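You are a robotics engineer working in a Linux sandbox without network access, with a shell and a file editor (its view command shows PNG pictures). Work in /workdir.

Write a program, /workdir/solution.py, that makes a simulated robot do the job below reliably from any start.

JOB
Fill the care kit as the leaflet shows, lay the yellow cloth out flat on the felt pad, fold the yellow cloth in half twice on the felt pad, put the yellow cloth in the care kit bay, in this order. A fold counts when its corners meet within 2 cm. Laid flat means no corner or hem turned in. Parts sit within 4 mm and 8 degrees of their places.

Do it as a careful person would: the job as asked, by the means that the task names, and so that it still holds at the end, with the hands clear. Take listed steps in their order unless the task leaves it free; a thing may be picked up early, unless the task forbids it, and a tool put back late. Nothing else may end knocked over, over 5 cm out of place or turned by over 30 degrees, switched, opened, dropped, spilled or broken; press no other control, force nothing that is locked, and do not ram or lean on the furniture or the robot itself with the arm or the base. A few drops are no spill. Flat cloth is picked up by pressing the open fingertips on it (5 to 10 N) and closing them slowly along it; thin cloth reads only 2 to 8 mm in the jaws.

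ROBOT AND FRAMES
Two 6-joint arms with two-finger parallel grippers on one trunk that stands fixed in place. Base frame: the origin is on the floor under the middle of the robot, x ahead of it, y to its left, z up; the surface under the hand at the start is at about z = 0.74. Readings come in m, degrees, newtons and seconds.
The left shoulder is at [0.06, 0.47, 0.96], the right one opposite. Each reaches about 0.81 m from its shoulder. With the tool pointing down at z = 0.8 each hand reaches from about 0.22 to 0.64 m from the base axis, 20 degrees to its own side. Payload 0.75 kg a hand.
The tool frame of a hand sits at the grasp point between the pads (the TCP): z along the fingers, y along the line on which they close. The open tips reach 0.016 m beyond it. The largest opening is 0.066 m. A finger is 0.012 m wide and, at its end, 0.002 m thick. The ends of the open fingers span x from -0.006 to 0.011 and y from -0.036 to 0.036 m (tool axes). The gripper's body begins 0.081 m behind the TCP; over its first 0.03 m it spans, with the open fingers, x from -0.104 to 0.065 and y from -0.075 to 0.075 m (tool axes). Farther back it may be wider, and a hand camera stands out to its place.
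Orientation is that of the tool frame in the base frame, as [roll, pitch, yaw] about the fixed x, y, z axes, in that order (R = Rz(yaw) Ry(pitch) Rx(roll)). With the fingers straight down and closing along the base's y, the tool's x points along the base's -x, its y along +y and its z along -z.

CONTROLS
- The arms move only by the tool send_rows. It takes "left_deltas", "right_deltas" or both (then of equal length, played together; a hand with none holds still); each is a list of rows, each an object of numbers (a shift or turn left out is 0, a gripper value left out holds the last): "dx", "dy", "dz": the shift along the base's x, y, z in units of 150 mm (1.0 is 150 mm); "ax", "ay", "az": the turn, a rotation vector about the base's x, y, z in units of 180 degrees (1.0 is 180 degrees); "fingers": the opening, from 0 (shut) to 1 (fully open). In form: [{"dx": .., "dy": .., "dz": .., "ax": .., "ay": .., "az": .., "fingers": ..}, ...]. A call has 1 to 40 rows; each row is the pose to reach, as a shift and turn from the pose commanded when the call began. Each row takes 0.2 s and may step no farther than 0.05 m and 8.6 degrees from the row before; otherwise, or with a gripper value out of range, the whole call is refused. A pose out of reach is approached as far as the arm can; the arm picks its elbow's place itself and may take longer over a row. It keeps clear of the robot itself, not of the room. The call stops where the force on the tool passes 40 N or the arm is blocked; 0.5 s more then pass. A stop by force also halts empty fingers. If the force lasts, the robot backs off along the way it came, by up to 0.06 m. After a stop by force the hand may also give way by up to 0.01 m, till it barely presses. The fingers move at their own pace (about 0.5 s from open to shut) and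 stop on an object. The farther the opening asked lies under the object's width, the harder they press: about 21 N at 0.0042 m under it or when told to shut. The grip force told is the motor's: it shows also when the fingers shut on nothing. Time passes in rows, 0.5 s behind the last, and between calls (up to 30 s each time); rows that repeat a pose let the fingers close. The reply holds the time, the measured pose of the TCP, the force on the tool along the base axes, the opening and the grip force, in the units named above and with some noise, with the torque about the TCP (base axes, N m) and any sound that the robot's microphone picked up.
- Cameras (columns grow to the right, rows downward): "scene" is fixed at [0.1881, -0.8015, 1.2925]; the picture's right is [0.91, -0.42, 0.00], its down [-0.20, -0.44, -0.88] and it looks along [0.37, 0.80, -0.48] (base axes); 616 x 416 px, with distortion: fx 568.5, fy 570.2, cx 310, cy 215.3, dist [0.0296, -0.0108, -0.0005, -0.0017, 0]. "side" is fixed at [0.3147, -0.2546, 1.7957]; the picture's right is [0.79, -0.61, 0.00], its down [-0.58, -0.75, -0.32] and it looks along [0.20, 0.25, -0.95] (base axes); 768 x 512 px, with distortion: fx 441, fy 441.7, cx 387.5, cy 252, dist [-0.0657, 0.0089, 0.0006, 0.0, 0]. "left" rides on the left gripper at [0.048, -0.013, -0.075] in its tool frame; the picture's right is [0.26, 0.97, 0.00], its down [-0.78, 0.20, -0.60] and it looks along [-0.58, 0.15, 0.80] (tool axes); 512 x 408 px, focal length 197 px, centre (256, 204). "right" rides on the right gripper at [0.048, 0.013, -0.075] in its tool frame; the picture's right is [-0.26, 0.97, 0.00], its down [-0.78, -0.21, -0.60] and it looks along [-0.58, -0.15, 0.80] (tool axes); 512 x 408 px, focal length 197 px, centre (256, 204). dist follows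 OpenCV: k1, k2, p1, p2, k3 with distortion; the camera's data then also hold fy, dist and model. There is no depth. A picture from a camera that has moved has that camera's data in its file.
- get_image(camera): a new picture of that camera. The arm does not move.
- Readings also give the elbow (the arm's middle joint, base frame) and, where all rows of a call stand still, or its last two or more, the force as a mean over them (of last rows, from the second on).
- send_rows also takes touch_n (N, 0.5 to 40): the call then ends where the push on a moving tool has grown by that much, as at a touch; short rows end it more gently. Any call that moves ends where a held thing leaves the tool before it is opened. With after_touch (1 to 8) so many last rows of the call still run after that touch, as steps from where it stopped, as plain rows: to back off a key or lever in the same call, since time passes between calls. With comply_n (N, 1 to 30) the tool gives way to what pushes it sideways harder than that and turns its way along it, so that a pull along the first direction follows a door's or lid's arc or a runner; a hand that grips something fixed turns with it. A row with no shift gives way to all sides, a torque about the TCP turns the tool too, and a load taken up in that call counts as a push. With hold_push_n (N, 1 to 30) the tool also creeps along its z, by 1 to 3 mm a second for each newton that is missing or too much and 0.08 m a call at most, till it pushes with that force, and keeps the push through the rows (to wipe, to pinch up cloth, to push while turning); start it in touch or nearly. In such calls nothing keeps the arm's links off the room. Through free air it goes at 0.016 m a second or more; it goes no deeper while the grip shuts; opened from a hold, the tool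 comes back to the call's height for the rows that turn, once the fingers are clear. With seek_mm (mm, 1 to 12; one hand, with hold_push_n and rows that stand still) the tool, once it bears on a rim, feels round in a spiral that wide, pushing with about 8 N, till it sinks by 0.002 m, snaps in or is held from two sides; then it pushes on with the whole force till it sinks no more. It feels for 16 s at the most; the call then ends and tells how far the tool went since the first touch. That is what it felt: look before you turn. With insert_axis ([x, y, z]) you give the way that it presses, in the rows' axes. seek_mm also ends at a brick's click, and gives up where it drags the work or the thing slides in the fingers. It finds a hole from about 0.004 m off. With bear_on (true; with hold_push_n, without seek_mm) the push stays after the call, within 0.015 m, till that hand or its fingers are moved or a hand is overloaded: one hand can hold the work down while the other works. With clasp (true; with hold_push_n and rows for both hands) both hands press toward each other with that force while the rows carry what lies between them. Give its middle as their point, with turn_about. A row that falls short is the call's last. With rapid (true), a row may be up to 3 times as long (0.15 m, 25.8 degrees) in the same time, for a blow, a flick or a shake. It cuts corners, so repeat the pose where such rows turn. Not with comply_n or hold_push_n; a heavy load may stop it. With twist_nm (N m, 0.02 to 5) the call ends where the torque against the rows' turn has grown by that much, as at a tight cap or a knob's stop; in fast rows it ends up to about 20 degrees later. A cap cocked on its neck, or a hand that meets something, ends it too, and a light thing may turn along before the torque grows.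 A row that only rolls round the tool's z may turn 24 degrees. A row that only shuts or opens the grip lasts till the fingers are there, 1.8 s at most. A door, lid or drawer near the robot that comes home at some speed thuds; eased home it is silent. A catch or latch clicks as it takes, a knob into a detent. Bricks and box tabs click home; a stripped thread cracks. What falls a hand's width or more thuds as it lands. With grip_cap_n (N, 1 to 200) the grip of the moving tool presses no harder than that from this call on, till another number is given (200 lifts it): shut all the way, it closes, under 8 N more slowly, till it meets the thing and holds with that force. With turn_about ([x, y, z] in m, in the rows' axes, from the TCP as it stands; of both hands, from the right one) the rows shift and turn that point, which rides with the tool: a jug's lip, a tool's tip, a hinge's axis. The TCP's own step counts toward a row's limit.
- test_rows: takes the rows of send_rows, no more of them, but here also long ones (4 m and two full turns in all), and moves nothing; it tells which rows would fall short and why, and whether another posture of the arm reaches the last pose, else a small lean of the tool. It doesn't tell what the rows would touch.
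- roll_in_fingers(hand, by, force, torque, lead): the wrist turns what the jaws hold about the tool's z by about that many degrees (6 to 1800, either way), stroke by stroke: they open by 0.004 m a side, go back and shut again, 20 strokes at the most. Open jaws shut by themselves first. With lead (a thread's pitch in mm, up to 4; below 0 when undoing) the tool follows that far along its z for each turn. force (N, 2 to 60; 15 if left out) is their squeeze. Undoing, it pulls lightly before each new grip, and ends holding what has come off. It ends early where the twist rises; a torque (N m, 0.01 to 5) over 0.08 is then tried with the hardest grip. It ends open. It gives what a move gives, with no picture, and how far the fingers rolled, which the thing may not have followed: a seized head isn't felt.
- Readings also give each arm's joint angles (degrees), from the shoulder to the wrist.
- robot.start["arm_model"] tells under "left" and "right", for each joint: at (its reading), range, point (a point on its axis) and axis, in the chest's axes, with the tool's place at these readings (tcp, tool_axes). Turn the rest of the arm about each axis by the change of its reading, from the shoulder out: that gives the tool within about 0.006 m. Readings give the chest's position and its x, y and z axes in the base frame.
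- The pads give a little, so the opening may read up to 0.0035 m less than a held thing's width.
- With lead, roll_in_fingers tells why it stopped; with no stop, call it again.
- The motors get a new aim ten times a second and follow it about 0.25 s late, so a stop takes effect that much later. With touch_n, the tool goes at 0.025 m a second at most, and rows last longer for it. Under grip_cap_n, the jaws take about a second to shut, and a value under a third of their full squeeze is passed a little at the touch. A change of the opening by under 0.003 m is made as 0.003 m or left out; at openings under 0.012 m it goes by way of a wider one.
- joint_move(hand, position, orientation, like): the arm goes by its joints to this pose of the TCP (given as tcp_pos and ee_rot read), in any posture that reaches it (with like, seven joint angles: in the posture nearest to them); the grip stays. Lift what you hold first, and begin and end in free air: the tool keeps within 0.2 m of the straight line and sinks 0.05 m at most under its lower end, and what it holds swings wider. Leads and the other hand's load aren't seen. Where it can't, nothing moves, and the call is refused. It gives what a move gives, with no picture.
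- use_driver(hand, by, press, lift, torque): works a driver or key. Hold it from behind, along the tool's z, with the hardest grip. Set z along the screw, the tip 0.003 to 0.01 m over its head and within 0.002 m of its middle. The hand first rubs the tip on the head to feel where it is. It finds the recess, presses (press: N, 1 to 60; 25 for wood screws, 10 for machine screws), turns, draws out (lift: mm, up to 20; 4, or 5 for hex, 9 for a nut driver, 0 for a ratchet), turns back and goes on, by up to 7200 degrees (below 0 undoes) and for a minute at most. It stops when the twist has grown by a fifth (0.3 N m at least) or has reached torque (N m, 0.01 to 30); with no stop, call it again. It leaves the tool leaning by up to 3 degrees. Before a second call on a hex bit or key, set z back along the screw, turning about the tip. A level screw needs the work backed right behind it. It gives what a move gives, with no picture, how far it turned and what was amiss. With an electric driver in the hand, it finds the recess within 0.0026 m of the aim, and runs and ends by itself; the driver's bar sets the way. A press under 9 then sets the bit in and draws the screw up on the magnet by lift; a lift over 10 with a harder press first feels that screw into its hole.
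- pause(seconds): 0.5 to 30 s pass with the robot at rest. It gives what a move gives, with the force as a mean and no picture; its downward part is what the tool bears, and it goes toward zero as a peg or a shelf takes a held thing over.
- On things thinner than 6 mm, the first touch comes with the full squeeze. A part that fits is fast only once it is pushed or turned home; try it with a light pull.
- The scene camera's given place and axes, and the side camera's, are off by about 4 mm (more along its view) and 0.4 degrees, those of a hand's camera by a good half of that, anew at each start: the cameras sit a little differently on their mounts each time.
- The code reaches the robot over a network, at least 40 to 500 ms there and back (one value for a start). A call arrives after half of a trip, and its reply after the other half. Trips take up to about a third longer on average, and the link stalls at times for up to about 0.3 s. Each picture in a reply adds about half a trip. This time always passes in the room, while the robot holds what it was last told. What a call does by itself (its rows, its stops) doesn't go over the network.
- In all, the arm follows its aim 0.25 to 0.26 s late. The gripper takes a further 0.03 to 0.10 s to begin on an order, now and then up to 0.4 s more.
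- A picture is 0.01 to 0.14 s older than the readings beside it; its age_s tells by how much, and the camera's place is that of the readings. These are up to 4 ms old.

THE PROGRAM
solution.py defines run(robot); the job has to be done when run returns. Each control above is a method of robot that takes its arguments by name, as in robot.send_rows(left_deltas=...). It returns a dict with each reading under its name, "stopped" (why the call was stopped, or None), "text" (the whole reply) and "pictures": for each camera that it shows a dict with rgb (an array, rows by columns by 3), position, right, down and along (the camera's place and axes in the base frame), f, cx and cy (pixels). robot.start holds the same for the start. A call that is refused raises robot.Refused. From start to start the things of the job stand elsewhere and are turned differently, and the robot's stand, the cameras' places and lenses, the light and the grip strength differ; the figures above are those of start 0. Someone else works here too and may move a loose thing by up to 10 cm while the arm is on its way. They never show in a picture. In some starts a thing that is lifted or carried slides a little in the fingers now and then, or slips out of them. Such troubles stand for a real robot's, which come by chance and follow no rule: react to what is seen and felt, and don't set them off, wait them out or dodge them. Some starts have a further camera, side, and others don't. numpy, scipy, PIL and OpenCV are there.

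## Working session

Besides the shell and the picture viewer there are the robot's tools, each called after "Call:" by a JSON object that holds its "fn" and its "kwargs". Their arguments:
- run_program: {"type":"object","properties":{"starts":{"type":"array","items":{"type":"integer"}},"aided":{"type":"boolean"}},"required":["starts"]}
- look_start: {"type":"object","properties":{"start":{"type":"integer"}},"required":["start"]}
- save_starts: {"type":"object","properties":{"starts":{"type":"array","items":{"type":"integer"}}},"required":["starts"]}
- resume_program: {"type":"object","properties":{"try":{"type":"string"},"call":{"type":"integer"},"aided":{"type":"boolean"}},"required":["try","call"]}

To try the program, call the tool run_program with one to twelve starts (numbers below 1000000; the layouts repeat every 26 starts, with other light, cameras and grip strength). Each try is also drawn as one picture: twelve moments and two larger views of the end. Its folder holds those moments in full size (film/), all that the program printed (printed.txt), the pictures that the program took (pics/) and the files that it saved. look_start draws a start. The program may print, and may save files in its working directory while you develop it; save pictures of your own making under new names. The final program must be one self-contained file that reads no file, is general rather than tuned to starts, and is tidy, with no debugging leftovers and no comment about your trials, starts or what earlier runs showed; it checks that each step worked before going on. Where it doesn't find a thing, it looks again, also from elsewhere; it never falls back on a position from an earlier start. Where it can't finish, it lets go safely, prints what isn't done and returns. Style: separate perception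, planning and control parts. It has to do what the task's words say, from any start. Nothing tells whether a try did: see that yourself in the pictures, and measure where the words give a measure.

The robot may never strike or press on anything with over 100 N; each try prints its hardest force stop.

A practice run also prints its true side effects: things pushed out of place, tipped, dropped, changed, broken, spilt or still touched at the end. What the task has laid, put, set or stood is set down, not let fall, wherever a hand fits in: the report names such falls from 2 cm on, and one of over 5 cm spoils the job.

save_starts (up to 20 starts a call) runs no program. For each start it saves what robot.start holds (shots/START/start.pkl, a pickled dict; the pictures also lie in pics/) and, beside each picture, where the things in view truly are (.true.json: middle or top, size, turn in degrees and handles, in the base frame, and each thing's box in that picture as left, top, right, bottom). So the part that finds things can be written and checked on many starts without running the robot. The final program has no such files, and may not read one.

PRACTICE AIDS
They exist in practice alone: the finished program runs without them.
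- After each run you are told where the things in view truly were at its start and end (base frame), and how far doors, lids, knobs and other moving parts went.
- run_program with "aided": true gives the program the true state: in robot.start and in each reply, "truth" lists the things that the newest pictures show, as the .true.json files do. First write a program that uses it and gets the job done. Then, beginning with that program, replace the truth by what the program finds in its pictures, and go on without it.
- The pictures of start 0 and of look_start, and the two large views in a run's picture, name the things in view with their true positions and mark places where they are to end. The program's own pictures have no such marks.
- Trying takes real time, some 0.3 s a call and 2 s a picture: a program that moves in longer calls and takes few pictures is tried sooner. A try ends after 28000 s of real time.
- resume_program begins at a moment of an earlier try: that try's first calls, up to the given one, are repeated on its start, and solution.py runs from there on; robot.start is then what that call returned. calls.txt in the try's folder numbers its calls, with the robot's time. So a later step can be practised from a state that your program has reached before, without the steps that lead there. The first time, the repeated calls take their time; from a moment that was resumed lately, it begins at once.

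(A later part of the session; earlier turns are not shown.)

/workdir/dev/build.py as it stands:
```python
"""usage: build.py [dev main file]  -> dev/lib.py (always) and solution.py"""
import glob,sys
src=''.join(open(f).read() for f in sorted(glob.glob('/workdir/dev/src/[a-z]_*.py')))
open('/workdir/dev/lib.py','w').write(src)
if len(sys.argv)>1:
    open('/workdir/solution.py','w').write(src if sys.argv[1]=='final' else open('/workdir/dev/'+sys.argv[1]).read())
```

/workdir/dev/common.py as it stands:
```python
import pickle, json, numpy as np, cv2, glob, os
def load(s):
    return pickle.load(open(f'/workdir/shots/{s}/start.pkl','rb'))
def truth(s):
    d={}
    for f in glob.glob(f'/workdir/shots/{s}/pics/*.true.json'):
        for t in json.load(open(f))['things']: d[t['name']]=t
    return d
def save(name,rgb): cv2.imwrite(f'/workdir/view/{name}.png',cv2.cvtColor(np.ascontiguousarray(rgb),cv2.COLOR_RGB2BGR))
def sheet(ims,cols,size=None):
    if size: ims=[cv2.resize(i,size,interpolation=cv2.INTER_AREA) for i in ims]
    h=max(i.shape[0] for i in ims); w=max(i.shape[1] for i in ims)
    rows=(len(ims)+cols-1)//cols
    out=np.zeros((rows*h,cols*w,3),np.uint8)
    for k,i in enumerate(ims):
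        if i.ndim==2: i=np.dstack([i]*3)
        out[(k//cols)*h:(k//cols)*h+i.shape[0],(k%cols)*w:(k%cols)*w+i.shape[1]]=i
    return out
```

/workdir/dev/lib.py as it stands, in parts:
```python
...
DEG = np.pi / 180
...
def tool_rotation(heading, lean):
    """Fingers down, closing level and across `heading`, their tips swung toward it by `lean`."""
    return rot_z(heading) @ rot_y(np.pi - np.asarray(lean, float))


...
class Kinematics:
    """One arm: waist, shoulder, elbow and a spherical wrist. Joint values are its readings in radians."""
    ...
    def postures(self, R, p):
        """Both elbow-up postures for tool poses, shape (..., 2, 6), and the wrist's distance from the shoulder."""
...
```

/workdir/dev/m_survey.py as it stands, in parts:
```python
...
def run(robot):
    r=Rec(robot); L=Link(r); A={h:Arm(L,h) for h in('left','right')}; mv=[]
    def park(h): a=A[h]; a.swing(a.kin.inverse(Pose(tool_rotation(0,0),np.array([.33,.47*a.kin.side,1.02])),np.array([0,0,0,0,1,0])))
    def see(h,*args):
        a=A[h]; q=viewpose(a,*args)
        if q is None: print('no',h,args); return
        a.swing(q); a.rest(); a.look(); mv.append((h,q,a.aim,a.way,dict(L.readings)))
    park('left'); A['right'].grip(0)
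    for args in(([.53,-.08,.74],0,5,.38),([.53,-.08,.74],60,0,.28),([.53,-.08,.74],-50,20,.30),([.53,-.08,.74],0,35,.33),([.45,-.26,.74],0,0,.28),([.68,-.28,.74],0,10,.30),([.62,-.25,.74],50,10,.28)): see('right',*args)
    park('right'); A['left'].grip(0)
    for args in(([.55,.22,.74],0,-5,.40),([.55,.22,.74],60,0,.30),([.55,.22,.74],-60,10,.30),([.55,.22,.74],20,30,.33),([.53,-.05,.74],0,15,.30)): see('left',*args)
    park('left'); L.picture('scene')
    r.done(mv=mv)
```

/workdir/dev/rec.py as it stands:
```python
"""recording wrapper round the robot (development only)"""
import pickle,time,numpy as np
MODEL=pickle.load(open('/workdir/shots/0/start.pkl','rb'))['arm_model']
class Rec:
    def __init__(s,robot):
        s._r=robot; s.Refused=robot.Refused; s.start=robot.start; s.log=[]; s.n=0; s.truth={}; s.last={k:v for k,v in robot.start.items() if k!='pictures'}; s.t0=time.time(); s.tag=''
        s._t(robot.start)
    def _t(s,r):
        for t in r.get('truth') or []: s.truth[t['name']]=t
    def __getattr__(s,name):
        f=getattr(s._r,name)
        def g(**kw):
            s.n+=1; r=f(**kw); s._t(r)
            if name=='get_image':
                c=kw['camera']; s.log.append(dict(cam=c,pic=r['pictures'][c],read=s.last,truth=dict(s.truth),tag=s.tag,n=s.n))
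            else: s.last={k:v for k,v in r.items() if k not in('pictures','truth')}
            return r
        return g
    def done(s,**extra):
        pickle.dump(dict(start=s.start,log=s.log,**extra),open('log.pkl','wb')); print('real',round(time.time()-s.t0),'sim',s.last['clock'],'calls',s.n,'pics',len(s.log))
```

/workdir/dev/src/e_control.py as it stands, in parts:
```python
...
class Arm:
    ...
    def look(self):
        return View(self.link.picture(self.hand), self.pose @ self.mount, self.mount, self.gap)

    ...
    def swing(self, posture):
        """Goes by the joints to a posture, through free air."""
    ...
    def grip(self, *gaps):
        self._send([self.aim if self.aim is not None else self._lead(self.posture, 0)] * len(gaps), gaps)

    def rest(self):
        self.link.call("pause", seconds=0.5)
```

Call:
{"fn": "run_program", "kwargs": {"starts": [0,3,9,13,18,19,7,22], "aided": true}}

```text
start 0: the program crashed; ended at 0 s after 0 calls; force stops 0; side effects: none; picture: runs/015_start0/film.png
truly, at the start (base frame, m): care kit tray middle [0.501, -0.112, 0.753], turned -95.0 degrees; small oil bottle middle [0.746, -0.207, 0.783], turned -114.0 degrees; beeswax tin middle [0.707, -0.355, 0.752], turned -89.0 degrees; round wax dauber middle [0.672, -0.287, 0.776], turned -94.0 degrees; cork rubbing block middle [0.628, -0.389, 0.756], turned -110.0 degrees; cream filler stick middle [0.456, -0.35, 0.774], turned -77.0 degrees; orange filler stick middle [0.485, -0.291, 0.774], turned -77.0 degrees; red filler stick middle [0.496, -0.34, 0.774], turned -77.0 degrees; black filler stick middle [0.444, -0.301, 0.774], turned -77.0 degrees; yellow cloth middle [0.54, 0.24, 0.763], its own corners [[0.505, 0.229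, 0.744], [0.56, 0.159, 0.744], [0.48, 0.21, 0.769], [0.612, 0.332, 0.748]], 20% lying open; felt pad top [0.555, 0.215, 0.743], turned -90.0 degrees; care kit bay top [0.448, -0.107, 0.746], turned -95.0 degrees; wax stick block middle [0.47, -0.32, 0.749], turned -77.0 degrees
truly, at the end (base frame, m): care kit tray middle [0.501, -0.112, 0.753], turned -95.0 degrees; small oil bottle middle [0.746, -0.207, 0.783], turned -114.0 degrees; beeswax tin middle [0.707, -0.355, 0.752], turned -89.0 degrees; round wax dauber middle [0.672, -0.287, 0.776], turned -94.0 degrees; cork rubbing block middle [0.628, -0.389, 0.756], turned -110.0 degrees; cream filler stick middle [0.456, -0.35, 0.774], turned -77.0 degrees; orange filler stick middle [0.485, -0.291, 0.774], turned -77.0 degrees; red filler stick middle [0.496, -0.34, 0.774], turned -77.0 degrees; black filler stick middle [0.444, -0.301, 0.774], turned -77.0 degrees; yellow cloth middle [0.54, 0.24, 0.763], its own corners [[0.505, 0.229, 0.744], [0.56, 0.159, 0.744], [0.48, 0.21, 0.769], [0.612, 0.332, 0.748]], 20% lying open; felt pad top [0.555, 0.215, 0.743], turned -90.0 degrees; care kit bay top [0.448, -0.107, 0.746], turned -95.0 degrees; wax stick block middle [0.47, -0.32, 0.749], turned -77.0 degrees
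Traceback (most recent call last):
  File "solution.py", line 19, in run
    park('left'); A['right'].grip(0)
    ~~~~^^^^^^^^
  File "solution.py", line 14, in park
    def park(h): a=A[h]; a.swing(a.kin.inverse(Pose(tool_rotation(0,0),np.array([.33,.47*a.kin.side,1.02])),np.array([0,0,0,0,1,0])))
                         ~~~~~~~^^^^^^^^^^^^^^^^^^^^^^^^^^^^^^^^^^^^^^^^^^^^^^^^^^^^^^^^^^^^^^^^^^^^^^^^^^^^^^^^^^^^^^^^^^^^^^^^^^^^^
  File "/workdir/dev/lib.py", line 274, in swing
    self.way = np.sign(posture - self.posture)
                       ~~~~~~~~^~~~~~~~~~~~~~
TypeError: unsupported operand type(s) for -: 'NoneType' and 'float'

start 3: the program crashed; ended at 0 s after 0 calls; force stops 0; side effects: none; picture: runs/015_start3/film.png
truly, at the start (base frame, m): care kit tray middle [0.575, 0.036, 0.753], turned -89.0 degrees; small oil bottle middle [0.692, -0.1, 0.783], turned -89.0 degrees; beeswax tin middle [0.664, -0.165, 0.752], turned -72.0 degrees; round wax dauber middle [0.494, -0.097, 0.776], turned -114.0 degrees; cork rubbing block middle [0.558, -0.234, 0.756], turned -62.0 degrees; cream filler stick middle [0.345, -0.166, 0.774], turned -97.0 degrees; orange filler stick middle [0.392, -0.121, 0.774], turned -97.0 degrees; red filler stick middle [0.387, -0.171, 0.774], turned -97.0 degrees; black filler stick middle [0.351, -0.116, 0.774], turned -97.0 degrees; yellow cloth middle [0.54, 0.39, 0.763], its own corners [[0.505, 0.379, 0.744], [0.56, 0.309, 0.744], [0.48, 0.36, 0.769], [0.612, 0.482, 0.748]], 20% lying open; felt pad top [0.555, 0.365, 0.743], turned -90.0 degrees; care kit bay top [0.521, 0.035, 0.746], turned -89.0 degrees; blue marking crayon middle [0.31, -0.97, 0.748], turned -90.0 degrees
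truly, at the end (base frame, m): care kit tray middle [0.575, 0.036, 0.753], turned -89.0 degrees; small oil bottle middle [0.692, -0.1, 0.783], turned -89.0 degrees; beeswax tin middle [0.664, -0.165, 0.752], turned -72.0 degrees; round wax dauber middle [0.494, -0.097, 0.776], turned -114.0 degrees; cork rubbing block middle [0.558, -0.234, 0.756], turned -62.0 degrees; cream filler stick middle [0.345, -0.166, 0.774], turned -97.0 degrees; orange filler stick middle [0.392, -0.121, 0.774], turned -97.0 degrees; red filler stick middle [0.387, -0.171, 0.774], turned -97.0 degrees; black filler stick middle [0.351, -0.116, 0.774], turned -97.0 degrees; yellow cloth middle [0.54, 0.39, 0.763], its own corners [[0.505, 0.379, 0.744], [0.56, 0.309, 0.744], [0.48, 0.36, 0.769], [0.612, 0.482, 0.748]], 20% lying open; felt pad top [0.555, 0.365, 0.743], turned -90.0 degrees; care kit bay top [0.521, 0.035, 0.746], turned -89.0 degrees; blue marking crayon middle [0.31, -0.97, 0.748], turned -90.0 degrees
Traceback (most recent call last):
  File "solution.py", line 19, in run
    park('left'); A['right'].grip(0)
    ~~~~^^^^^^^^
  File "solution.py", line 14, in park
    def park(h): a=A[h]; a.swing(a.kin.inverse(Pose(tool_rotation(0,0),np.array([.33,.47*a.kin.side,1.02])),np.array([0,0,0,0,1,0])))
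                         ~~~~~~~^^^^^^^^^^^^^^^^^^^^^^^^^^^^^^^^^^^^^^^^^^^^^^^^^^^^^^^^^^^^^^^^^^^^^^^^^^^^^^^^^^^^^^^^^^^^^^^^^^^^^
  File "/workdir/dev/lib.py", line 274, in swing
    self.way = np.sign(posture - self.posture)
                       ~~~~~~~~^~~~~~~~~~~~~~
TypeError: unsupported operand type(s) for -: 'NoneType' and 'float'

start 9: the program crashed; ended at 0 s after 0 calls; force stops 0; side effects: none; picture: runs/015_start9/film.png
truly, at the start (base frame, m): care kit tray middle [0.492, 0.053, 0.753], turned -93.0 degrees; small oil bottle middle [0.648, -0.123, 0.783], turned -64.0 degrees; beeswax tin middle [0.634, -0.238, 0.752], turned -118.0 degrees; round wax dauber middle [0.506, -0.122, 0.776], turned -83.0 degrees; cork rubbing block middle [0.54, -0.239, 0.756], turned -57.0 degrees; cream filler stick middle [0.368, -0.146, 0.774], turned -93.0 degrees; orange filler stick middle [0.413, -0.099, 0.774], turned -93.0 degrees; red filler stick middle [0.41, -0.148, 0.774], turned -93.0 degrees; black filler stick middle [0.371, -0.096, 0.774], turned -93.0 degrees; yellow cloth middle [0.54, 0.39, 0.763], its own corners [[0.505, 0.379, 0.744], [0.56, 0.309, 0.744], [0.48, 0.36, 0.769], [0.612, 0.482, 0.748]], 20% lying open; felt pad top [0.555, 0.365, 0.743], turned -90.0 degrees; care kit bay top [0.438, 0.056, 0.746], turned -93.0 degrees; wax stick block middle [0.391, -0.122, 0.749], turned -93.0 degrees
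truly, at the end (base frame, m): care kit tray middle [0.492, 0.053, 0.753], turned -93.0 degrees; small oil bottle middle [0.648, -0.123, 0.783], turned -64.0 degrees; beeswax tin middle [0.634, -0.238, 0.752], turned -118.0 degrees; round wax dauber middle [0.506, -0.122, 0.776], turned -83.0 degrees; cork rubbing block middle [0.54, -0.239, 0.756], turned -57.0 degrees; cream filler stick middle [0.368, -0.146, 0.774], turned -93.0 degrees; orange filler stick middle [0.413, -0.099, 0.774], turned -93.0 degrees; red filler stick middle [0.41, -0.148, 0.774], turned -93.0 degrees; black filler stick middle [0.371, -0.096, 0.774], turned -93.0 degrees; yellow cloth middle [0.54, 0.39, 0.763], its own corners [[0.505, 0.379, 0.744], [0.56, 0.309, 0.744], [0.48, 0.36, 0.769], [0.612, 0.482, 0.748]], 20% lying open; felt pad top [0.555, 0.365, 0.743], turned -90.0 degrees; care kit bay top [0.438, 0.056, 0.746], turned -93.0 degrees; wax stick block middle [0.391, -0.122, 0.749], turned -93.0 degrees
Traceback (most recent call last):
  File "solution.py", line 19, in run
    park('left'); A['right'].grip(0)
    ~~~~^^^^^^^^
  File "solution.py", line 14, in park
    def park(h): a=A[h]; a.swing(a.kin.inverse(Pose(tool_rotation(0,0),np.array([.33,.47*a.kin.side,1.02])),np.array([0,0,0,0,1,0])))
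                         ~~~~~~~^^^^^^^^^^^^^^^^^^^^^^^^^^^^^^^^^^^^^^^^^^^^^^^^^^^^^^^^^^^^^^^^^^^^^^^^^^^^^^^^^^^^^^^^^^^^^^^^^^^^^
  File "/workdir/dev/lib.py", line 274, in swing
    self.way = np.sign(posture - self.posture)
                       ~~~~~~~~^~~~~~~~~~~~~~
TypeError: unsupported operand type(s) for -: 'NoneType' and 'float'

start 13: the program crashed; ended at 0 s after 0 calls; force stops 0; side effects: none; picture: runs/015_start13/film.png
truly, at the start (base frame, m): care kit tray middle [0.562, -0.122, 0.753], turned -91.0 degrees; small oil bottle middle [0.792, -0.271, 0.783], turned -71.0 degrees; beeswax tin middle [0.707, -0.3, 0.752], turned -73.0 degrees; round wax dauber middle [0.603, -0.283, 0.776], turned -112.0 degrees; cork rubbing block middle [0.562, -0.363, 0.756], turned -119.0 degrees; cream filler stick middle [0.415, -0.337, 0.774], turned -74.0 degrees; orange filler stick middle [0.441, -0.277, 0.774], turned -74.0 degrees; red filler stick middle [0.455, -0.325, 0.774], turned -74.0 degrees; black filler stick middle [0.401, -0.289, 0.774], turned -74.0 degrees; yellow cloth middle [0.589, 0.24, 0.763], its own corners [[0.555, 0.229, 0.744], [0.61, 0.159, 0.744], [0.53, 0.21, 0.769], [0.662, 0.332, 0.748]], 20% lying open; felt pad top [0.605, 0.215, 0.743], turned -90.0 degrees; care kit bay top [0.508, -0.122, 0.746], turned -91.0 degrees; wax stick block middle [0.428, -0.307, 0.749], turned -74.0 degrees
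truly, at the end (base frame, m): care kit tray middle [0.562, -0.122, 0.753], turned -91.0 degrees; small oil bottle middle [0.792, -0.271, 0.783], turned -71.0 degrees; beeswax tin middle [0.707, -0.3, 0.752], turned -73.0 degrees; round wax dauber middle [0.603, -0.283, 0.776], turned -112.0 degrees; cork rubbing block middle [0.562, -0.363, 0.756], turned -119.0 degrees; cream filler stick middle [0.415, -0.337, 0.774], turned -74.0 degrees; orange filler stick middle [0.441, -0.277, 0.774], turned -74.0 degrees; red filler stick middle [0.455, -0.325, 0.774], turned -74.0 degrees; black filler stick middle [0.401, -0.289, 0.774], turned -74.0 degrees; yellow cloth middle [0.589, 0.24, 0.763], its own corners [[0.555, 0.229, 0.744], [0.61, 0.159, 0.744], [0.53, 0.21, 0.769], [0.662, 0.332, 0.748]], 20% lying open; felt pad top [0.605, 0.215, 0.743], turned -90.0 degrees; care kit bay top [0.508, -0.122, 0.746], turned -91.0 degrees; wax stick block middle [0.428, -0.307, 0.749], turned -74.0 degrees
Traceback (most recent call last):
  File "solution.py", line 19, in run
    park('left'); A['right'].grip(0)
    ~~~~^^^^^^^^
  File "solution.py", line 14, in park
    def park(h): a=A[h]; a.swing(a.kin.inverse(Pose(tool_rotation(0,0),np.array([.33,.47*a.kin.side,1.02])),np.array([0,0,0,0,1,0])))
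                         ~~~~~~~^^^^^^^^^^^^^^^^^^^^^^^^^^^^^^^^^^^^^^^^^^^^^^^^^^^^^^^^^^^^^^^^^^^^^^^^^^^^^^^^^^^^^^^^^^^^^^^^^^^^^
  File "/workdir/dev/lib.py", line 274, in swing
    self.way = np.sign(posture - self.posture)
                       ~~~~~~~~^~~~~~~~~~~~~~
TypeError: unsupported operand type(s) for -: 'NoneType' and 'float'

start 18: the program crashed; ended at 0 s after 0 calls; force stops 0; side effects: none; picture: runs/015_start18/film.png
truly, at the start (base frame, m): care kit tray middle [0.472, -0.046, 0.753], turned -95.0 degrees; small oil bottle middle [0.695, -0.164, 0.783], turned -60.0 degrees; beeswax tin middle [0.711, -0.31, 0.752], turned -94.0 degrees; round wax dauber middle [0.688, -0.091, 0.776], turned -100.0 degrees; cork rubbing block middle [0.559, -0.27, 0.756], turned -55.0 degrees; cream filler stick middle [0.381, -0.264, 0.774], turned -115.0 degrees; orange filler stick middle [0.44, -0.236, 0.774], turned -115.0 degrees; red filler stick middle [0.419, -0.281, 0.774], turned -115.0 degrees; black filler stick middle [0.402, -0.218, 0.774], turned -115.0 degrees; yellow cloth middle [0.539, 0.29, 0.763], its own corners [[0.505, 0.279, 0.744], [0.56, 0.209, 0.744], [0.48, 0.26, 0.769], [0.612, 0.382, 0.748]], 20% lying open; care kit bay top [0.419, -0.041, 0.746], turned -95.0 degrees; wax stick block middle [0.411, -0.25, 0.749], turned -115.0 degrees
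truly, at the end (base frame, m): care kit tray middle [0.472, -0.046, 0.753], turned -95.0 degrees; small oil bottle middle [0.695, -0.164, 0.783], turned -60.0 degrees; beeswax tin middle [0.711, -0.31, 0.752], turned -94.0 degrees; round wax dauber middle [0.688, -0.091, 0.776], turned -100.0 degrees; cork rubbing block middle [0.559, -0.27, 0.756], turned -55.0 degrees; cream filler stick middle [0.381, -0.264, 0.774], turned -115.0 degrees; orange filler stick middle [0.44, -0.236, 0.774], turned -115.0 degrees; red filler stick middle [0.419, -0.281, 0.774], turned -115.0 degrees; black filler stick middle [0.402, -0.218, 0.774], turned -115.0 degrees; yellow cloth middle [0.539, 0.29, 0.763], its own corners [[0.505, 0.279, 0.744], [0.56, 0.209, 0.744], [0.48, 0.26, 0.769], [0.612, 0.382, 0.748]], 20% lying open; care kit bay top [0.419, -0.041, 0.746], turned -95.0 degrees; wax stick block middle [0.411, -0.25, 0.749], turned -115.0 degrees
Traceback (most recent call last):
  File "solution.py", line 19, in run
    park('left'); A['right'].grip(0)
    ~~~~^^^^^^^^
  File "solution.py", line 14, in park
    def park(h): a=A[h]; a.swing(a.kin.inverse(Pose(tool_rotation(0,0),np.array([.33,.47*a.kin.side,1.02])),np.array([0,0,0,0,1,0])))
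                         ~~~~~~~^^^^^^^^^^^^^^^^^^^^^^^^^^^^^^^^^^^^^^^^^^^^^^^^^^^^^^^^^^^^^^^^^^^^^^^^^^^^^^^^^^^^^^^^^^^^^^^^^^^^^
  File "/workdir/dev/lib.py", line 274, in swing
    self.way = np.sign(posture - self.posture)
                       ~~~~~~~~^~~~~~~~~~~~~~
TypeError: unsupported operand type(s) for -: 'NoneType' and 'float'

start 19: the program crashed; ended at 0 s after 0 calls; force stops 0; side effects: none; picture: runs/015_start19/film.png
truly, at the start (base frame, m): care kit tray middle [0.542, -0.106, 0.753], turned -85.0 degrees; small oil bottle middle [0.652, -0.258, 0.783], turned -70.0 degrees; beeswax tin middle [0.677, -0.34, 0.752], turned -113.0 degrees; round wax dauber middle [0.555, -0.27, 0.776], turned -113.0 degrees; cork rubbing block middle [0.605, -0.357, 0.756], turned -100.0 degrees; cream filler stick middle [0.422, -0.36, 0.774], turned -75.0 degrees; orange filler stick middle [0.45, -0.301, 0.774], turned -75.0 degrees; red filler stick middle [0.462, -0.35, 0.774], turned -75.0 degrees; black filler stick middle [0.409, -0.312, 0.774], turned -75.0 degrees; yellow cloth middle [0.54, 0.24, 0.763], its own corners [[0.505, 0.229, 0.744], [0.56, 0.159, 0.744], [0.48, 0.21, 0.769], [0.612, 0.332, 0.748]], 20% lying open; care kit bay top [0.488, -0.112, 0.746], turned -85.0 degrees; orange pocket tape middle [0.248, -1.11, 0.753], turned -90.0 degrees
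truly, at the end (base frame, m): care kit tray middle [0.542, -0.106, 0.753], turned -85.0 degrees; small oil bottle middle [0.652, -0.258, 0.783], turned -70.0 degrees; beeswax tin middle [0.677, -0.34, 0.752], turned -113.0 degrees; round wax dauber middle [0.555, -0.27, 0.776], turned -113.0 degrees; cork rubbing block middle [0.605, -0.357, 0.756], turned -100.0 degrees; cream filler stick middle [0.422, -0.36, 0.774], turned -75.0 degrees; orange filler stick middle [0.45, -0.301, 0.774], turned -75.0 degrees; red filler stick middle [0.462, -0.35, 0.774], turned -75.0 degrees; black filler stick middle [0.409, -0.312, 0.774], turned -75.0 degrees; yellow cloth middle [0.54, 0.24, 0.763], its own corners [[0.505, 0.229, 0.744], [0.56, 0.159, 0.744], [0.48, 0.21, 0.769], [0.612, 0.332, 0.748]], 20% lying open; care kit bay top [0.488, -0.112, 0.746], turned -85.0 degrees; orange pocket tape middle [0.248, -1.11, 0.753], turned -90.0 degrees
Traceback (most recent call last):
  File "solution.py", line 19, in run
    park('left'); A['right'].grip(0)
    ~~~~^^^^^^^^
  File "solution.py", line 14, in park
    def park(h): a=A[h]; a.swing(a.kin.inverse(Pose(tool_rotation(0,0),np.array([.33,.47*a.kin.side,1.02])),np.array([0,0,0,0,1,0])))
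                         ~~~~~~~^^^^^^^^^^^^^^^^^^^^^^^^^^^^^^^^^^^^^^^^^^^^^^^^^^^^^^^^^^^^^^^^^^^^^^^^^^^^^^^^^^^^^^^^^^^^^^^^^^^^^
  File "/workdir/dev/lib.py", line 274, in swing
    self.way = np.sign(posture - self.posture)
                       ~~~~~~~~^~~~~~~~~~~~~~
TypeError: unsupported operand type(s) for -: 'NoneType' and 'float'

start 7: the program crashed; ended at 0 s after 0 calls; force stops 0; side effects: none; picture: runs/015_start7/film.png
truly, at the start (base frame, m): care kit tray middle [0.511, -0.157, 0.753], turned -86.0 degrees; small oil bottle middle [0.746, -0.334, 0.783], turned -66.0 degrees; beeswax tin middle [0.64, -0.426, 0.752], turned -60.0 degrees; round wax dauber middle [0.612, -0.349, 0.776], turned -91.0 degrees; cork rubbing block middle [0.552, -0.434, 0.756], turned -70.0 degrees; cream filler stick middle [0.438, -0.356, 0.774], turned -96.0 degrees; orange filler stick middle [0.485, -0.311, 0.774], turned -96.0 degrees; red filler stick middle [0.48, -0.36, 0.774], turned -96.0 degrees; black filler stick middle [0.443, -0.306, 0.774], turned -96.0 degrees; yellow cloth middle [0.54, 0.19, 0.763], its own corners [[0.505, 0.179, 0.744], [0.56, 0.109, 0.744], [0.48, 0.16, 0.769], [0.612, 0.282, 0.748]], 20% lying open; felt pad top [0.555, 0.165, 0.743], turned -90.0 degrees; care kit bay top [0.457, -0.16, 0.746], turned -86.0 degrees; wax stick block middle [0.461, -0.333, 0.749], turned -96.0 degrees
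truly, at the end (base frame, m): care kit tray middle [0.511, -0.157, 0.753], turned -86.0 degrees; small oil bottle middle [0.746, -0.334, 0.783], turned -66.0 degrees; beeswax tin middle [0.64, -0.426, 0.752], turned -60.0 degrees; round wax dauber middle [0.612, -0.349, 0.776], turned -91.0 degrees; cork rubbing block middle [0.552, -0.434, 0.756], turned -70.0 degrees; cream filler stick middle [0.438, -0.356, 0.774], turned -96.0 degrees; orange filler stick middle [0.485, -0.311, 0.774], turned -96.0 degrees; red filler stick middle [0.48, -0.36, 0.774], turned -96.0 degrees; black filler stick middle [0.443, -0.306, 0.774], turned -96.0 degrees; yellow cloth middle [0.54, 0.19, 0.763], its own corners [[0.505, 0.179, 0.744], [0.56, 0.109, 0.744], [0.48, 0.16, 0.769], [0.612, 0.282, 0.748]], 20% lying open; felt pad top [0.555, 0.165, 0.743], turned -90.0 degrees; care kit bay top [0.457, -0.16, 0.746], turned -86.0 degrees; wax stick block middle [0.461, -0.333, 0.749], turned -96.0 degrees
Traceback (most recent call last):
  File "solution.py", line 19, in run
    park('left'); A['right'].grip(0)
    ~~~~^^^^^^^^
  File "solution.py", line 14, in park
    def park(h): a=A[h]; a.swing(a.kin.inverse(Pose(tool_rotation(0,0),np.array([.33,.47*a.kin.side,1.02])),np.array([0,0,0,0,1,0])))
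                         ~~~~~~~^^^^^^^^^^^^^^^^^^^^^^^^^^^^^^^^^^^^^^^^^^^^^^^^^^^^^^^^^^^^^^^^^^^^^^^^^^^^^^^^^^^^^^^^^^^^^^^^^^^^^
  File "/workdir/dev/lib.py", line 274, in swing
    self.way = np.sign(posture - self.posture)
                       ~~~~~~~~^~~~~~~~~~~~~~
TypeError: unsupported operand type(s) for -: 'NoneType' and 'float'

start 22: the program crashed; ended at 0 s after 0 calls; force stops 0; side effects: none; picture: runs/015_start22/film.png
truly, at the start (base frame, m): care kit tray middle [0.568, -0.095, 0.753], turned -94.0 degrees; small oil bottle middle [0.702, -0.301, 0.783], turned -98.0 degrees; beeswax tin middle [0.62, -0.396, 0.752], turned -100.0 degrees; round wax dauber middle [0.53, -0.267, 0.776], turned -113.0 degrees; cork rubbing block middle [0.604, -0.315, 0.756], turned -61.0 degrees; cream filler stick middle [0.423, -0.358, 0.774], turned -95.0 degrees; orange filler stick middle [0.469, -0.312, 0.774], turned -95.0 degrees; red filler stick middle [0.464, -0.362, 0.774], turned -95.0 degrees; black filler stick middle [0.427, -0.308, 0.774], turned -95.0 degrees; yellow cloth middle [0.54, 0.24, 0.763], its own corners [[0.505, 0.229, 0.744], [0.56, 0.159, 0.744], [0.48, 0.21, 0.769], [0.612, 0.332, 0.748]], 20% lying open; felt pad top [0.555, 0.215, 0.743], turned -90.0 degrees; care kit bay top [0.514, -0.092, 0.746], turned -94.0 degrees; wax stick block middle [0.446, -0.335, 0.749], turned -95.0 degrees
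truly, at the end (base frame, m): care kit tray middle [0.568, -0.095, 0.753], turned -94.0 degrees; small oil bottle middle [0.702, -0.301, 0.783], turned -98.0 degrees; beeswax tin middle [0.62, -0.396, 0.752], turned -100.0 degrees; round wax dauber middle [0.53, -0.267, 0.776], turned -113.0 degrees; cork rubbing block middle [0.604, -0.315, 0.756], turned -61.0 degrees; cream filler stick middle [0.423, -0.358, 0.774], turned -95.0 degrees; orange filler stick middle [0.469, -0.312, 0.774], turned -95.0 degrees; red filler stick middle [0.464, -0.362, 0.774], turned -95.0 degrees; black filler stick middle [0.427, -0.308, 0.774], turned -95.0 degrees; yellow cloth middle [0.54, 0.24, 0.763], its own corners [[0.505, 0.229, 0.744], [0.56, 0.159, 0.744], [0.48, 0.21, 0.769], [0.612, 0.332, 0.748]], 20% lying open; felt pad top [0.555, 0.215, 0.743], turned -90.0 degrees; care kit bay top [0.514, -0.092, 0.746], turned -94.0 degrees; wax stick block middle [0.446, -0.335, 0.749], turned -95.0 degrees
Traceback (most recent call last):
  File "solution.py", line 19, in run
    park('left'); A['right'].grip(0)
    ~~~~^^^^^^^^
  File "solution.py", line 14, in park
    def park(h): a=A[h]; a.swing(a.kin.inverse(Pose(tool_rotation(0,0),np.array([.33,.47*a.kin.side,1.02])),np.array([0,0,0,0,1,0])))
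                         ~~~~~~~^^^^^^^^^^^^^^^^^^^^^^^^^^^^^^^^^^^^^^^^^^^^^^^^^^^^^^^^^^^^^^^^^^^^^^^^^^^^^^^^^^^^^^^^^^^^^^^^^^^^^
  File "/workdir/dev/lib.py", line 274, in swing
    self.way = np.sign(posture - self.posture)
                       ~~~~~~~~^~~~~~~~~~~~~~
TypeError: unsupported operand type(s) for -: 'NoneType' and 'float'
```

```bash
cd /workdir/dev; python -c "
from lib import *; from rec import *
for h in ('left','right'):
  K=Kinematics(MODEL[h],np.array([0,0,.96])); print((K.limits/DEG).round(0).tolist())
  for p in ([.33,.47,1.02],[.36,.47,1.0],[.40,.47,.98]):
    print(p,(K.postures(tool_rotation(0,0),np.array(p)*[1,K.side,1])[0]/DEG).round(0).tolist())
"; sed -i 's/tool_rotation(0,0),np.array(\[.33,.47\*a.kin.side,1.02\])/tool_rotation(0,15*DEG),np.array([.38,.47*a.kin.side,1.0])/' m_survey.py; python build.py m_survey.py
```

```text
[[-175.0, 175.0], [-104.0, 70.0], [2.0, 178.0], [-175.0, 175.0], [-105.0, 126.0], [-175.0, 175.0]]
[0.33, 0.47, 1.02] [[74.0, 64.0, 11.0, -0.0, 105.0, 74.0], [74.0, 64.0, 11.0, -180.0, -105.0, -106.0]]
[0.36, 0.47, 1.0] [[72.0, 65.0, 11.0, -0.0, 104.0, 72.0], [72.0, 65.0, 11.0, -180.0, -104.0, -108.0]]
[0.4, 0.47, 0.98] [[70.0, 66.0, 11.0, -0.0, 102.0, 70.0], [70.0, 66.0, 11.0, -180.0, -102.0, -110.0]]
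[[-175.0, 175.0], [-104.0, 70.0], [2.0, 178.0], [-175.0, 175.0], [-105.0, 126.0], [-175.0, 175.0]]
[0.33, 0.47, 1.02] [[74.0, 64.0, 11.0, -0.0, 105.0, 74.0], [74.0, 64.0, 11.0, -180.0, -105.0, -106.0]]
[0.36, 0.47, 1.0] [[72.0, 65.0, 11.0, -0.0, 104.0, 72.0], [72.0, 65.0, 11.0, -180.0, -104.0, -108.0]]
[0.4, 0.47, 0.98] [[70.0, 66.0, 11.0, -0.0, 102.0, 70.0], [70.0, 66.0, 11.0, -180.0, -102.0, -110.0]]
```

Call:
{"fn": "run_program", "kwargs": {"starts": [0], "aided": true}}

```text
start 0: the program crashed; ended at 0 s after 0 calls; force stops 0; side effects: none; picture: runs/016_start0/film.png
truly, at the start (base frame, m): care kit tray middle [0.501, -0.112, 0.753], turned -95.0 degrees; small oil bottle middle [0.746, -0.207, 0.783], turned -114.0 degrees; beeswax tin middle [0.707, -0.355, 0.752], turned -89.0 degrees; round wax dauber middle [0.672, -0.287, 0.776], turned -94.0 degrees; cork rubbing block middle [0.628, -0.389, 0.756], turned -110.0 degrees; cream filler stick middle [0.456, -0.35, 0.774], turned -77.0 degrees; orange filler stick middle [0.485, -0.291, 0.774], turned -77.0 degrees; red filler stick middle [0.496, -0.34, 0.774], turned -77.0 degrees; black filler stick middle [0.444, -0.301, 0.774], turned -77.0 degrees; yellow cloth middle [0.54, 0.24, 0.763], its own corners [[0.505, 0.229, 0.744], [0.56, 0.159, 0.744], [0.48, 0.21, 0.769], [0.612, 0.332, 0.748]], 20% lying open; felt pad top [0.555, 0.215, 0.743], turned -90.0 degrees; care kit bay top [0.448, -0.107, 0.746], turned -95.0 degrees; wax stick block middle [0.47, -0.32, 0.749], turned -77.0 degrees
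truly, at the end (base frame, m): care kit tray middle [0.501, -0.112, 0.753], turned -95.0 degrees; small oil bottle middle [0.746, -0.207, 0.783], turned -114.0 degrees; beeswax tin middle [0.707, -0.355, 0.752], turned -89.0 degrees; round wax dauber middle [0.672, -0.287, 0.776], turned -94.0 degrees; cork rubbing block middle [0.628, -0.389, 0.756], turned -110.0 degrees; cream filler stick middle [0.456, -0.35, 0.774], turned -77.0 degrees; orange filler stick middle [0.485, -0.291, 0.774], turned -77.0 degrees; red filler stick middle [0.496, -0.34, 0.774], turned -77.0 degrees; black filler stick middle [0.444, -0.301, 0.774], turned -77.0 degrees; yellow cloth middle [0.54, 0.24, 0.763], its own corners [[0.505, 0.229, 0.744], [0.56, 0.159, 0.744], [0.48, 0.21, 0.769], [0.612, 0.332, 0.748]], 20% lying open; felt pad top [0.555, 0.215, 0.743], turned -90.0 degrees; care kit bay top [0.448, -0.107, 0.746], turned -95.0 degrees; wax stick block middle [0.47, -0.32, 0.749], turned -77.0 degrees
Traceback (most recent call last):
  File "solution.py", line 19, in run
    park('left'); A['right'].grip(0)
    ~~~~^^^^^^^^
  File "solution.py", line 14, in park
    def park(h): a=A[h]; a.swing(a.kin.inverse(Pose(tool_rotation(0,15*DEG),np.array([.38,.47*a.kin.side,1.0])),np.array([0,0,0,0,1,0])))
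                         ~~~~~~~^^^^^^^^^^^^^^^^^^^^^^^^^^^^^^^^^^^^^^^^^^^^^^^^^^^^^^^^^^^^^^^^^^^^^^^^^^^^^^^^^^^^^^^^^^^^^^^^^^^^^^^^^
  File "/workdir/dev/lib.py", line 274, in swing
    self.way = np.sign(posture - self.posture)
                       ~~~~~~~~^~~~~~~~~~~~~~
TypeError: unsupported operand type(s) for -: 'NoneType' and 'float'
```

```bash
cd /workdir/dev; sed -i 's/.47\*a.kin.side/a.kin.shoulder[1]/' m_survey.py; python build.py m_survey.py
```

```text
(no output)
```

Call:
{"fn": "run_program", "kwargs": {"starts": [0], "aided": true}}

```text
start 0: the program ran to its end; ended at 46 s after 43 calls; force stops 0; side effects: none; picture: runs/017_start0/film.png
truly, at the start (base frame, m): care kit tray middle [0.501, -0.112, 0.753], turned -95.0 degrees; small oil bottle middle [0.746, -0.207, 0.783], turned -114.0 degrees; beeswax tin middle [0.707, -0.355, 0.752], turned -89.0 degrees; round wax dauber middle [0.672, -0.287, 0.776], turned -94.0 degrees; cork rubbing block middle [0.628, -0.389, 0.756], turned -110.0 degrees; cream filler stick middle [0.456, -0.35, 0.774], turned -77.0 degrees; orange filler stick middle [0.485, -0.291, 0.774], turned -77.0 degrees; red filler stick middle [0.496, -0.34, 0.774], turned -77.0 degrees; black filler stick middle [0.444, -0.301, 0.774], turned -77.0 degrees; yellow cloth middle [0.54, 0.24, 0.763], its own corners [[0.505, 0.229, 0.744], [0.56, 0.159, 0.744], [0.48, 0.21, 0.769], [0.612, 0.332, 0.748]], 20% lying open; felt pad top [0.555, 0.215, 0.743], turned -90.0 degrees; care kit bay top [0.448, -0.107, 0.746], turned -95.0 degrees; wax stick block middle [0.47, -0.32, 0.749], turned -77.0 degrees
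truly, at the end (base frame, m): care kit tray middle [0.501, -0.112, 0.753], turned -95.0 degrees; small oil bottle middle [0.746, -0.207, 0.783], turned -114.0 degrees; beeswax tin middle [0.707, -0.355, 0.752], turned -89.0 degrees; round wax dauber middle [0.672, -0.287, 0.776], turned -94.0 degrees; cork rubbing block middle [0.628, -0.389, 0.756], turned -110.0 degrees; cream filler stick middle [0.456, -0.35, 0.774], turned -77.0 degrees; orange filler stick middle [0.485, -0.291, 0.774], turned -77.0 degrees; red filler stick middle [0.496, -0.34, 0.774], turned -77.0 degrees; black filler stick middle [0.444, -0.301, 0.774], turned -77.0 degrees; yellow cloth middle [0.54, 0.24, 0.763], its own corners [[0.505, 0.229, 0.744], [0.56, 0.159, 0.744], [0.48, 0.21, 0.769], [0.612, 0.332, 0.748]], 20% lying open; felt pad top [0.555, 0.215, 0.743], turned -90.0 degrees; care kit bay top [0.448, -0.107, 0.746], turned -95.0 degrees; wax stick block middle [0.47, -0.32, 0.749], turned -77.0 degrees
real 48 sim 46.0 calls 43 pics 13
```

```bash
cd /workdir/dev; python -c "
from common import *; from lib import *; from rec import *
D=pickle.load(open('../runs/017_start0/log.pkl','rb'))
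save('a',sheet([e['pic']['rgb'] for e in D['log'][:12]],4,(384,306)))
for h,q,aim,way,r in D['mv']:
    j=np.array(r[h+'_joint angles'])[[0,1,3,4,5,6]]; print(h,(q/DEG).round(0),(j-q/DEG).round(2),way.astype(int))
"
```

```text
right [41. 31. 53. -0. 89.  1.] [-0.18  0.32 -0.35 -0.15  0.22  0.01] [-1  1 -1 -1 -1 -1]
right [ 34.  48.  40.   8.  87. -57.] [ 0.04  0.09 -0.15 -0.15 -0.24  0.28] [-1  1 -1  1 -1 -1]
right [ 54.  37.  61. -19.  74.  68.] [ 0.02  0.15 -0.24 -0.05  0.22 -0.1 ] [ 1 -1  1 -1 -1  1]
right [ 41.   5. 119.  -2.  21.   3.] [-0.21  0.07 -0.08  1.09  0.09 -1.19] [-1 -1  1  1 -1 -1]
right [29. 16. 92. -0. 71.  0.] [-0.06 -0.1   0.23  0.2  -0.13 -0.07] [-1  1 -1  1  1 -1]
right [18. 46. 41. -0. 83.  0.] [-0.12  0.05  0.15 -0.12 -0.1   0.01] [-1  1 -1 -1  1  1]
right [ 15.  43.  49.   8.  82. -57.] [ 0.07  0.08 -0.11 -0.32  0.09  0.46] [-1 -1  1  1 -1 -1]
left [ 28.  30.  47.  -0. 101.   1.] [ 0.03 -0.09  0.21 -0.07 -0.22  0.06] [ 1  1 -1 -1  1  1]
left [29. 42. 45. -0. 93. 62.] [ 0.03  0.07 -0.1   0.1   0.04 -0.24] [ 1  1 -1  1 -1  1]
left [ 18.  31.  66.  10.  79. -70.] [ 0.01 -0.21  0.36 -0.   -0.27  0.08] [-1 -1  1  1 -1 -1]
left [ 43.   2. 117. -28.  39.  54.] [ 0.15  0.19  0.07 -0.33  0.06  0.21] [ 1 -1  1 -1 -1  1]
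left [49. 44. 47. -0. 71.  1.] [ 0.06  0.15 -0.21  0.02  0.15  0.  ] [ 1  1 -1  1  1 -1]
```

View /workdir/view/a.png

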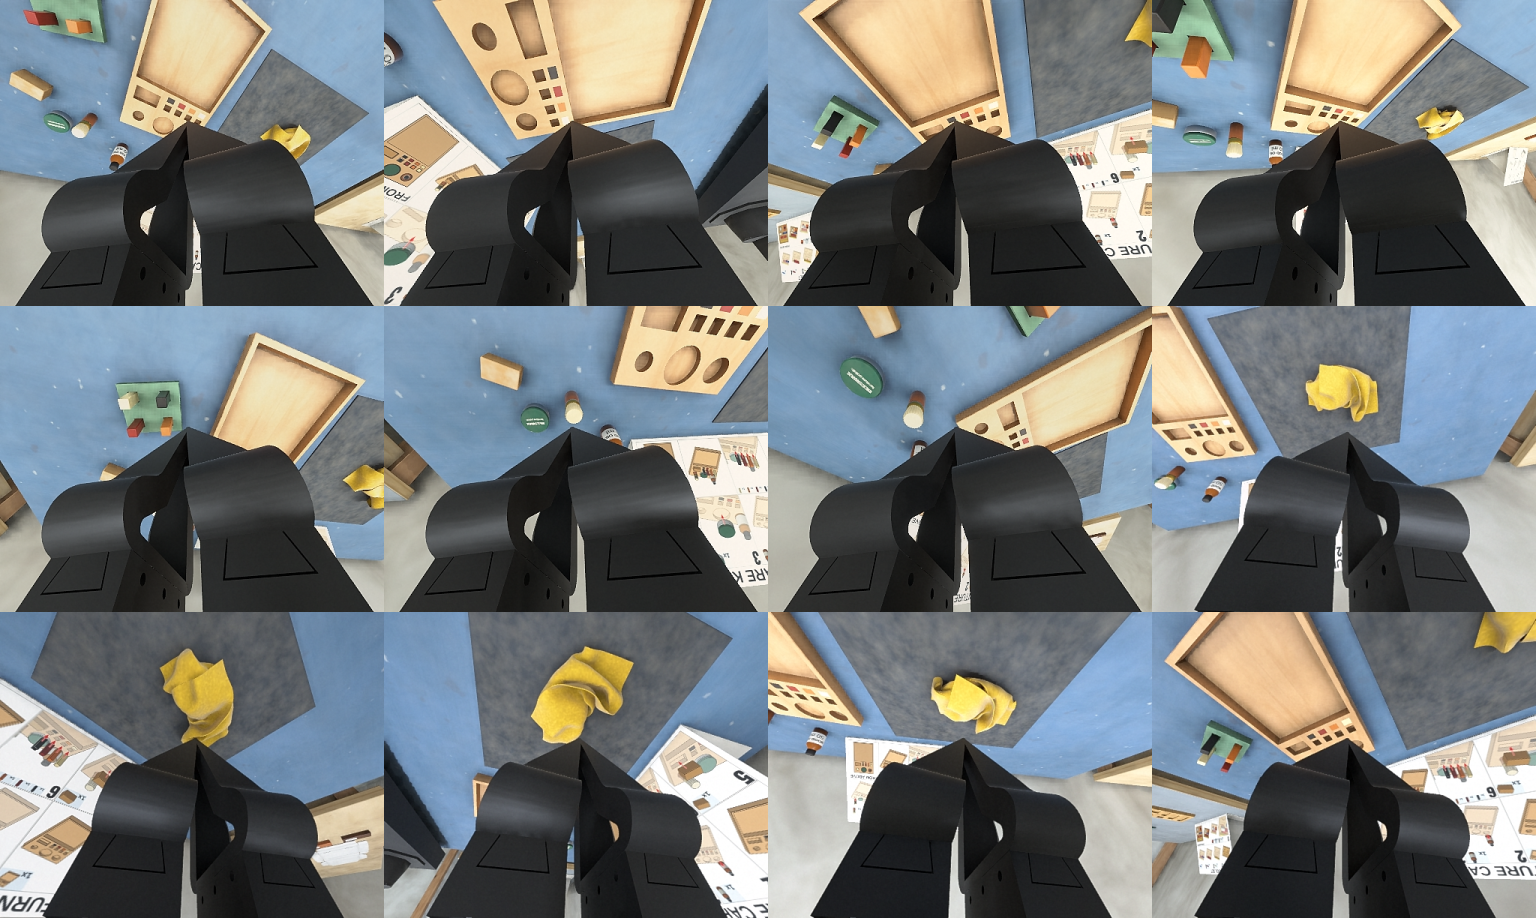

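```bash
cd /workdir/dev; python - <<'EOF'
s=open('m_survey.py').read()
s=s.replace("a.swing(q); a.rest(); a.look()","a.swing(q); a.grip(*[[.066,.066,0.,.035][len(mv)%4]]*2); a.look()").replace("; A['right'].grip(0)","").replace("; A['left'].grip(0)","")
open('m_survey.py','w').write(s)
EOF
python build.py m_survey.py
```

```text
(no output)
```

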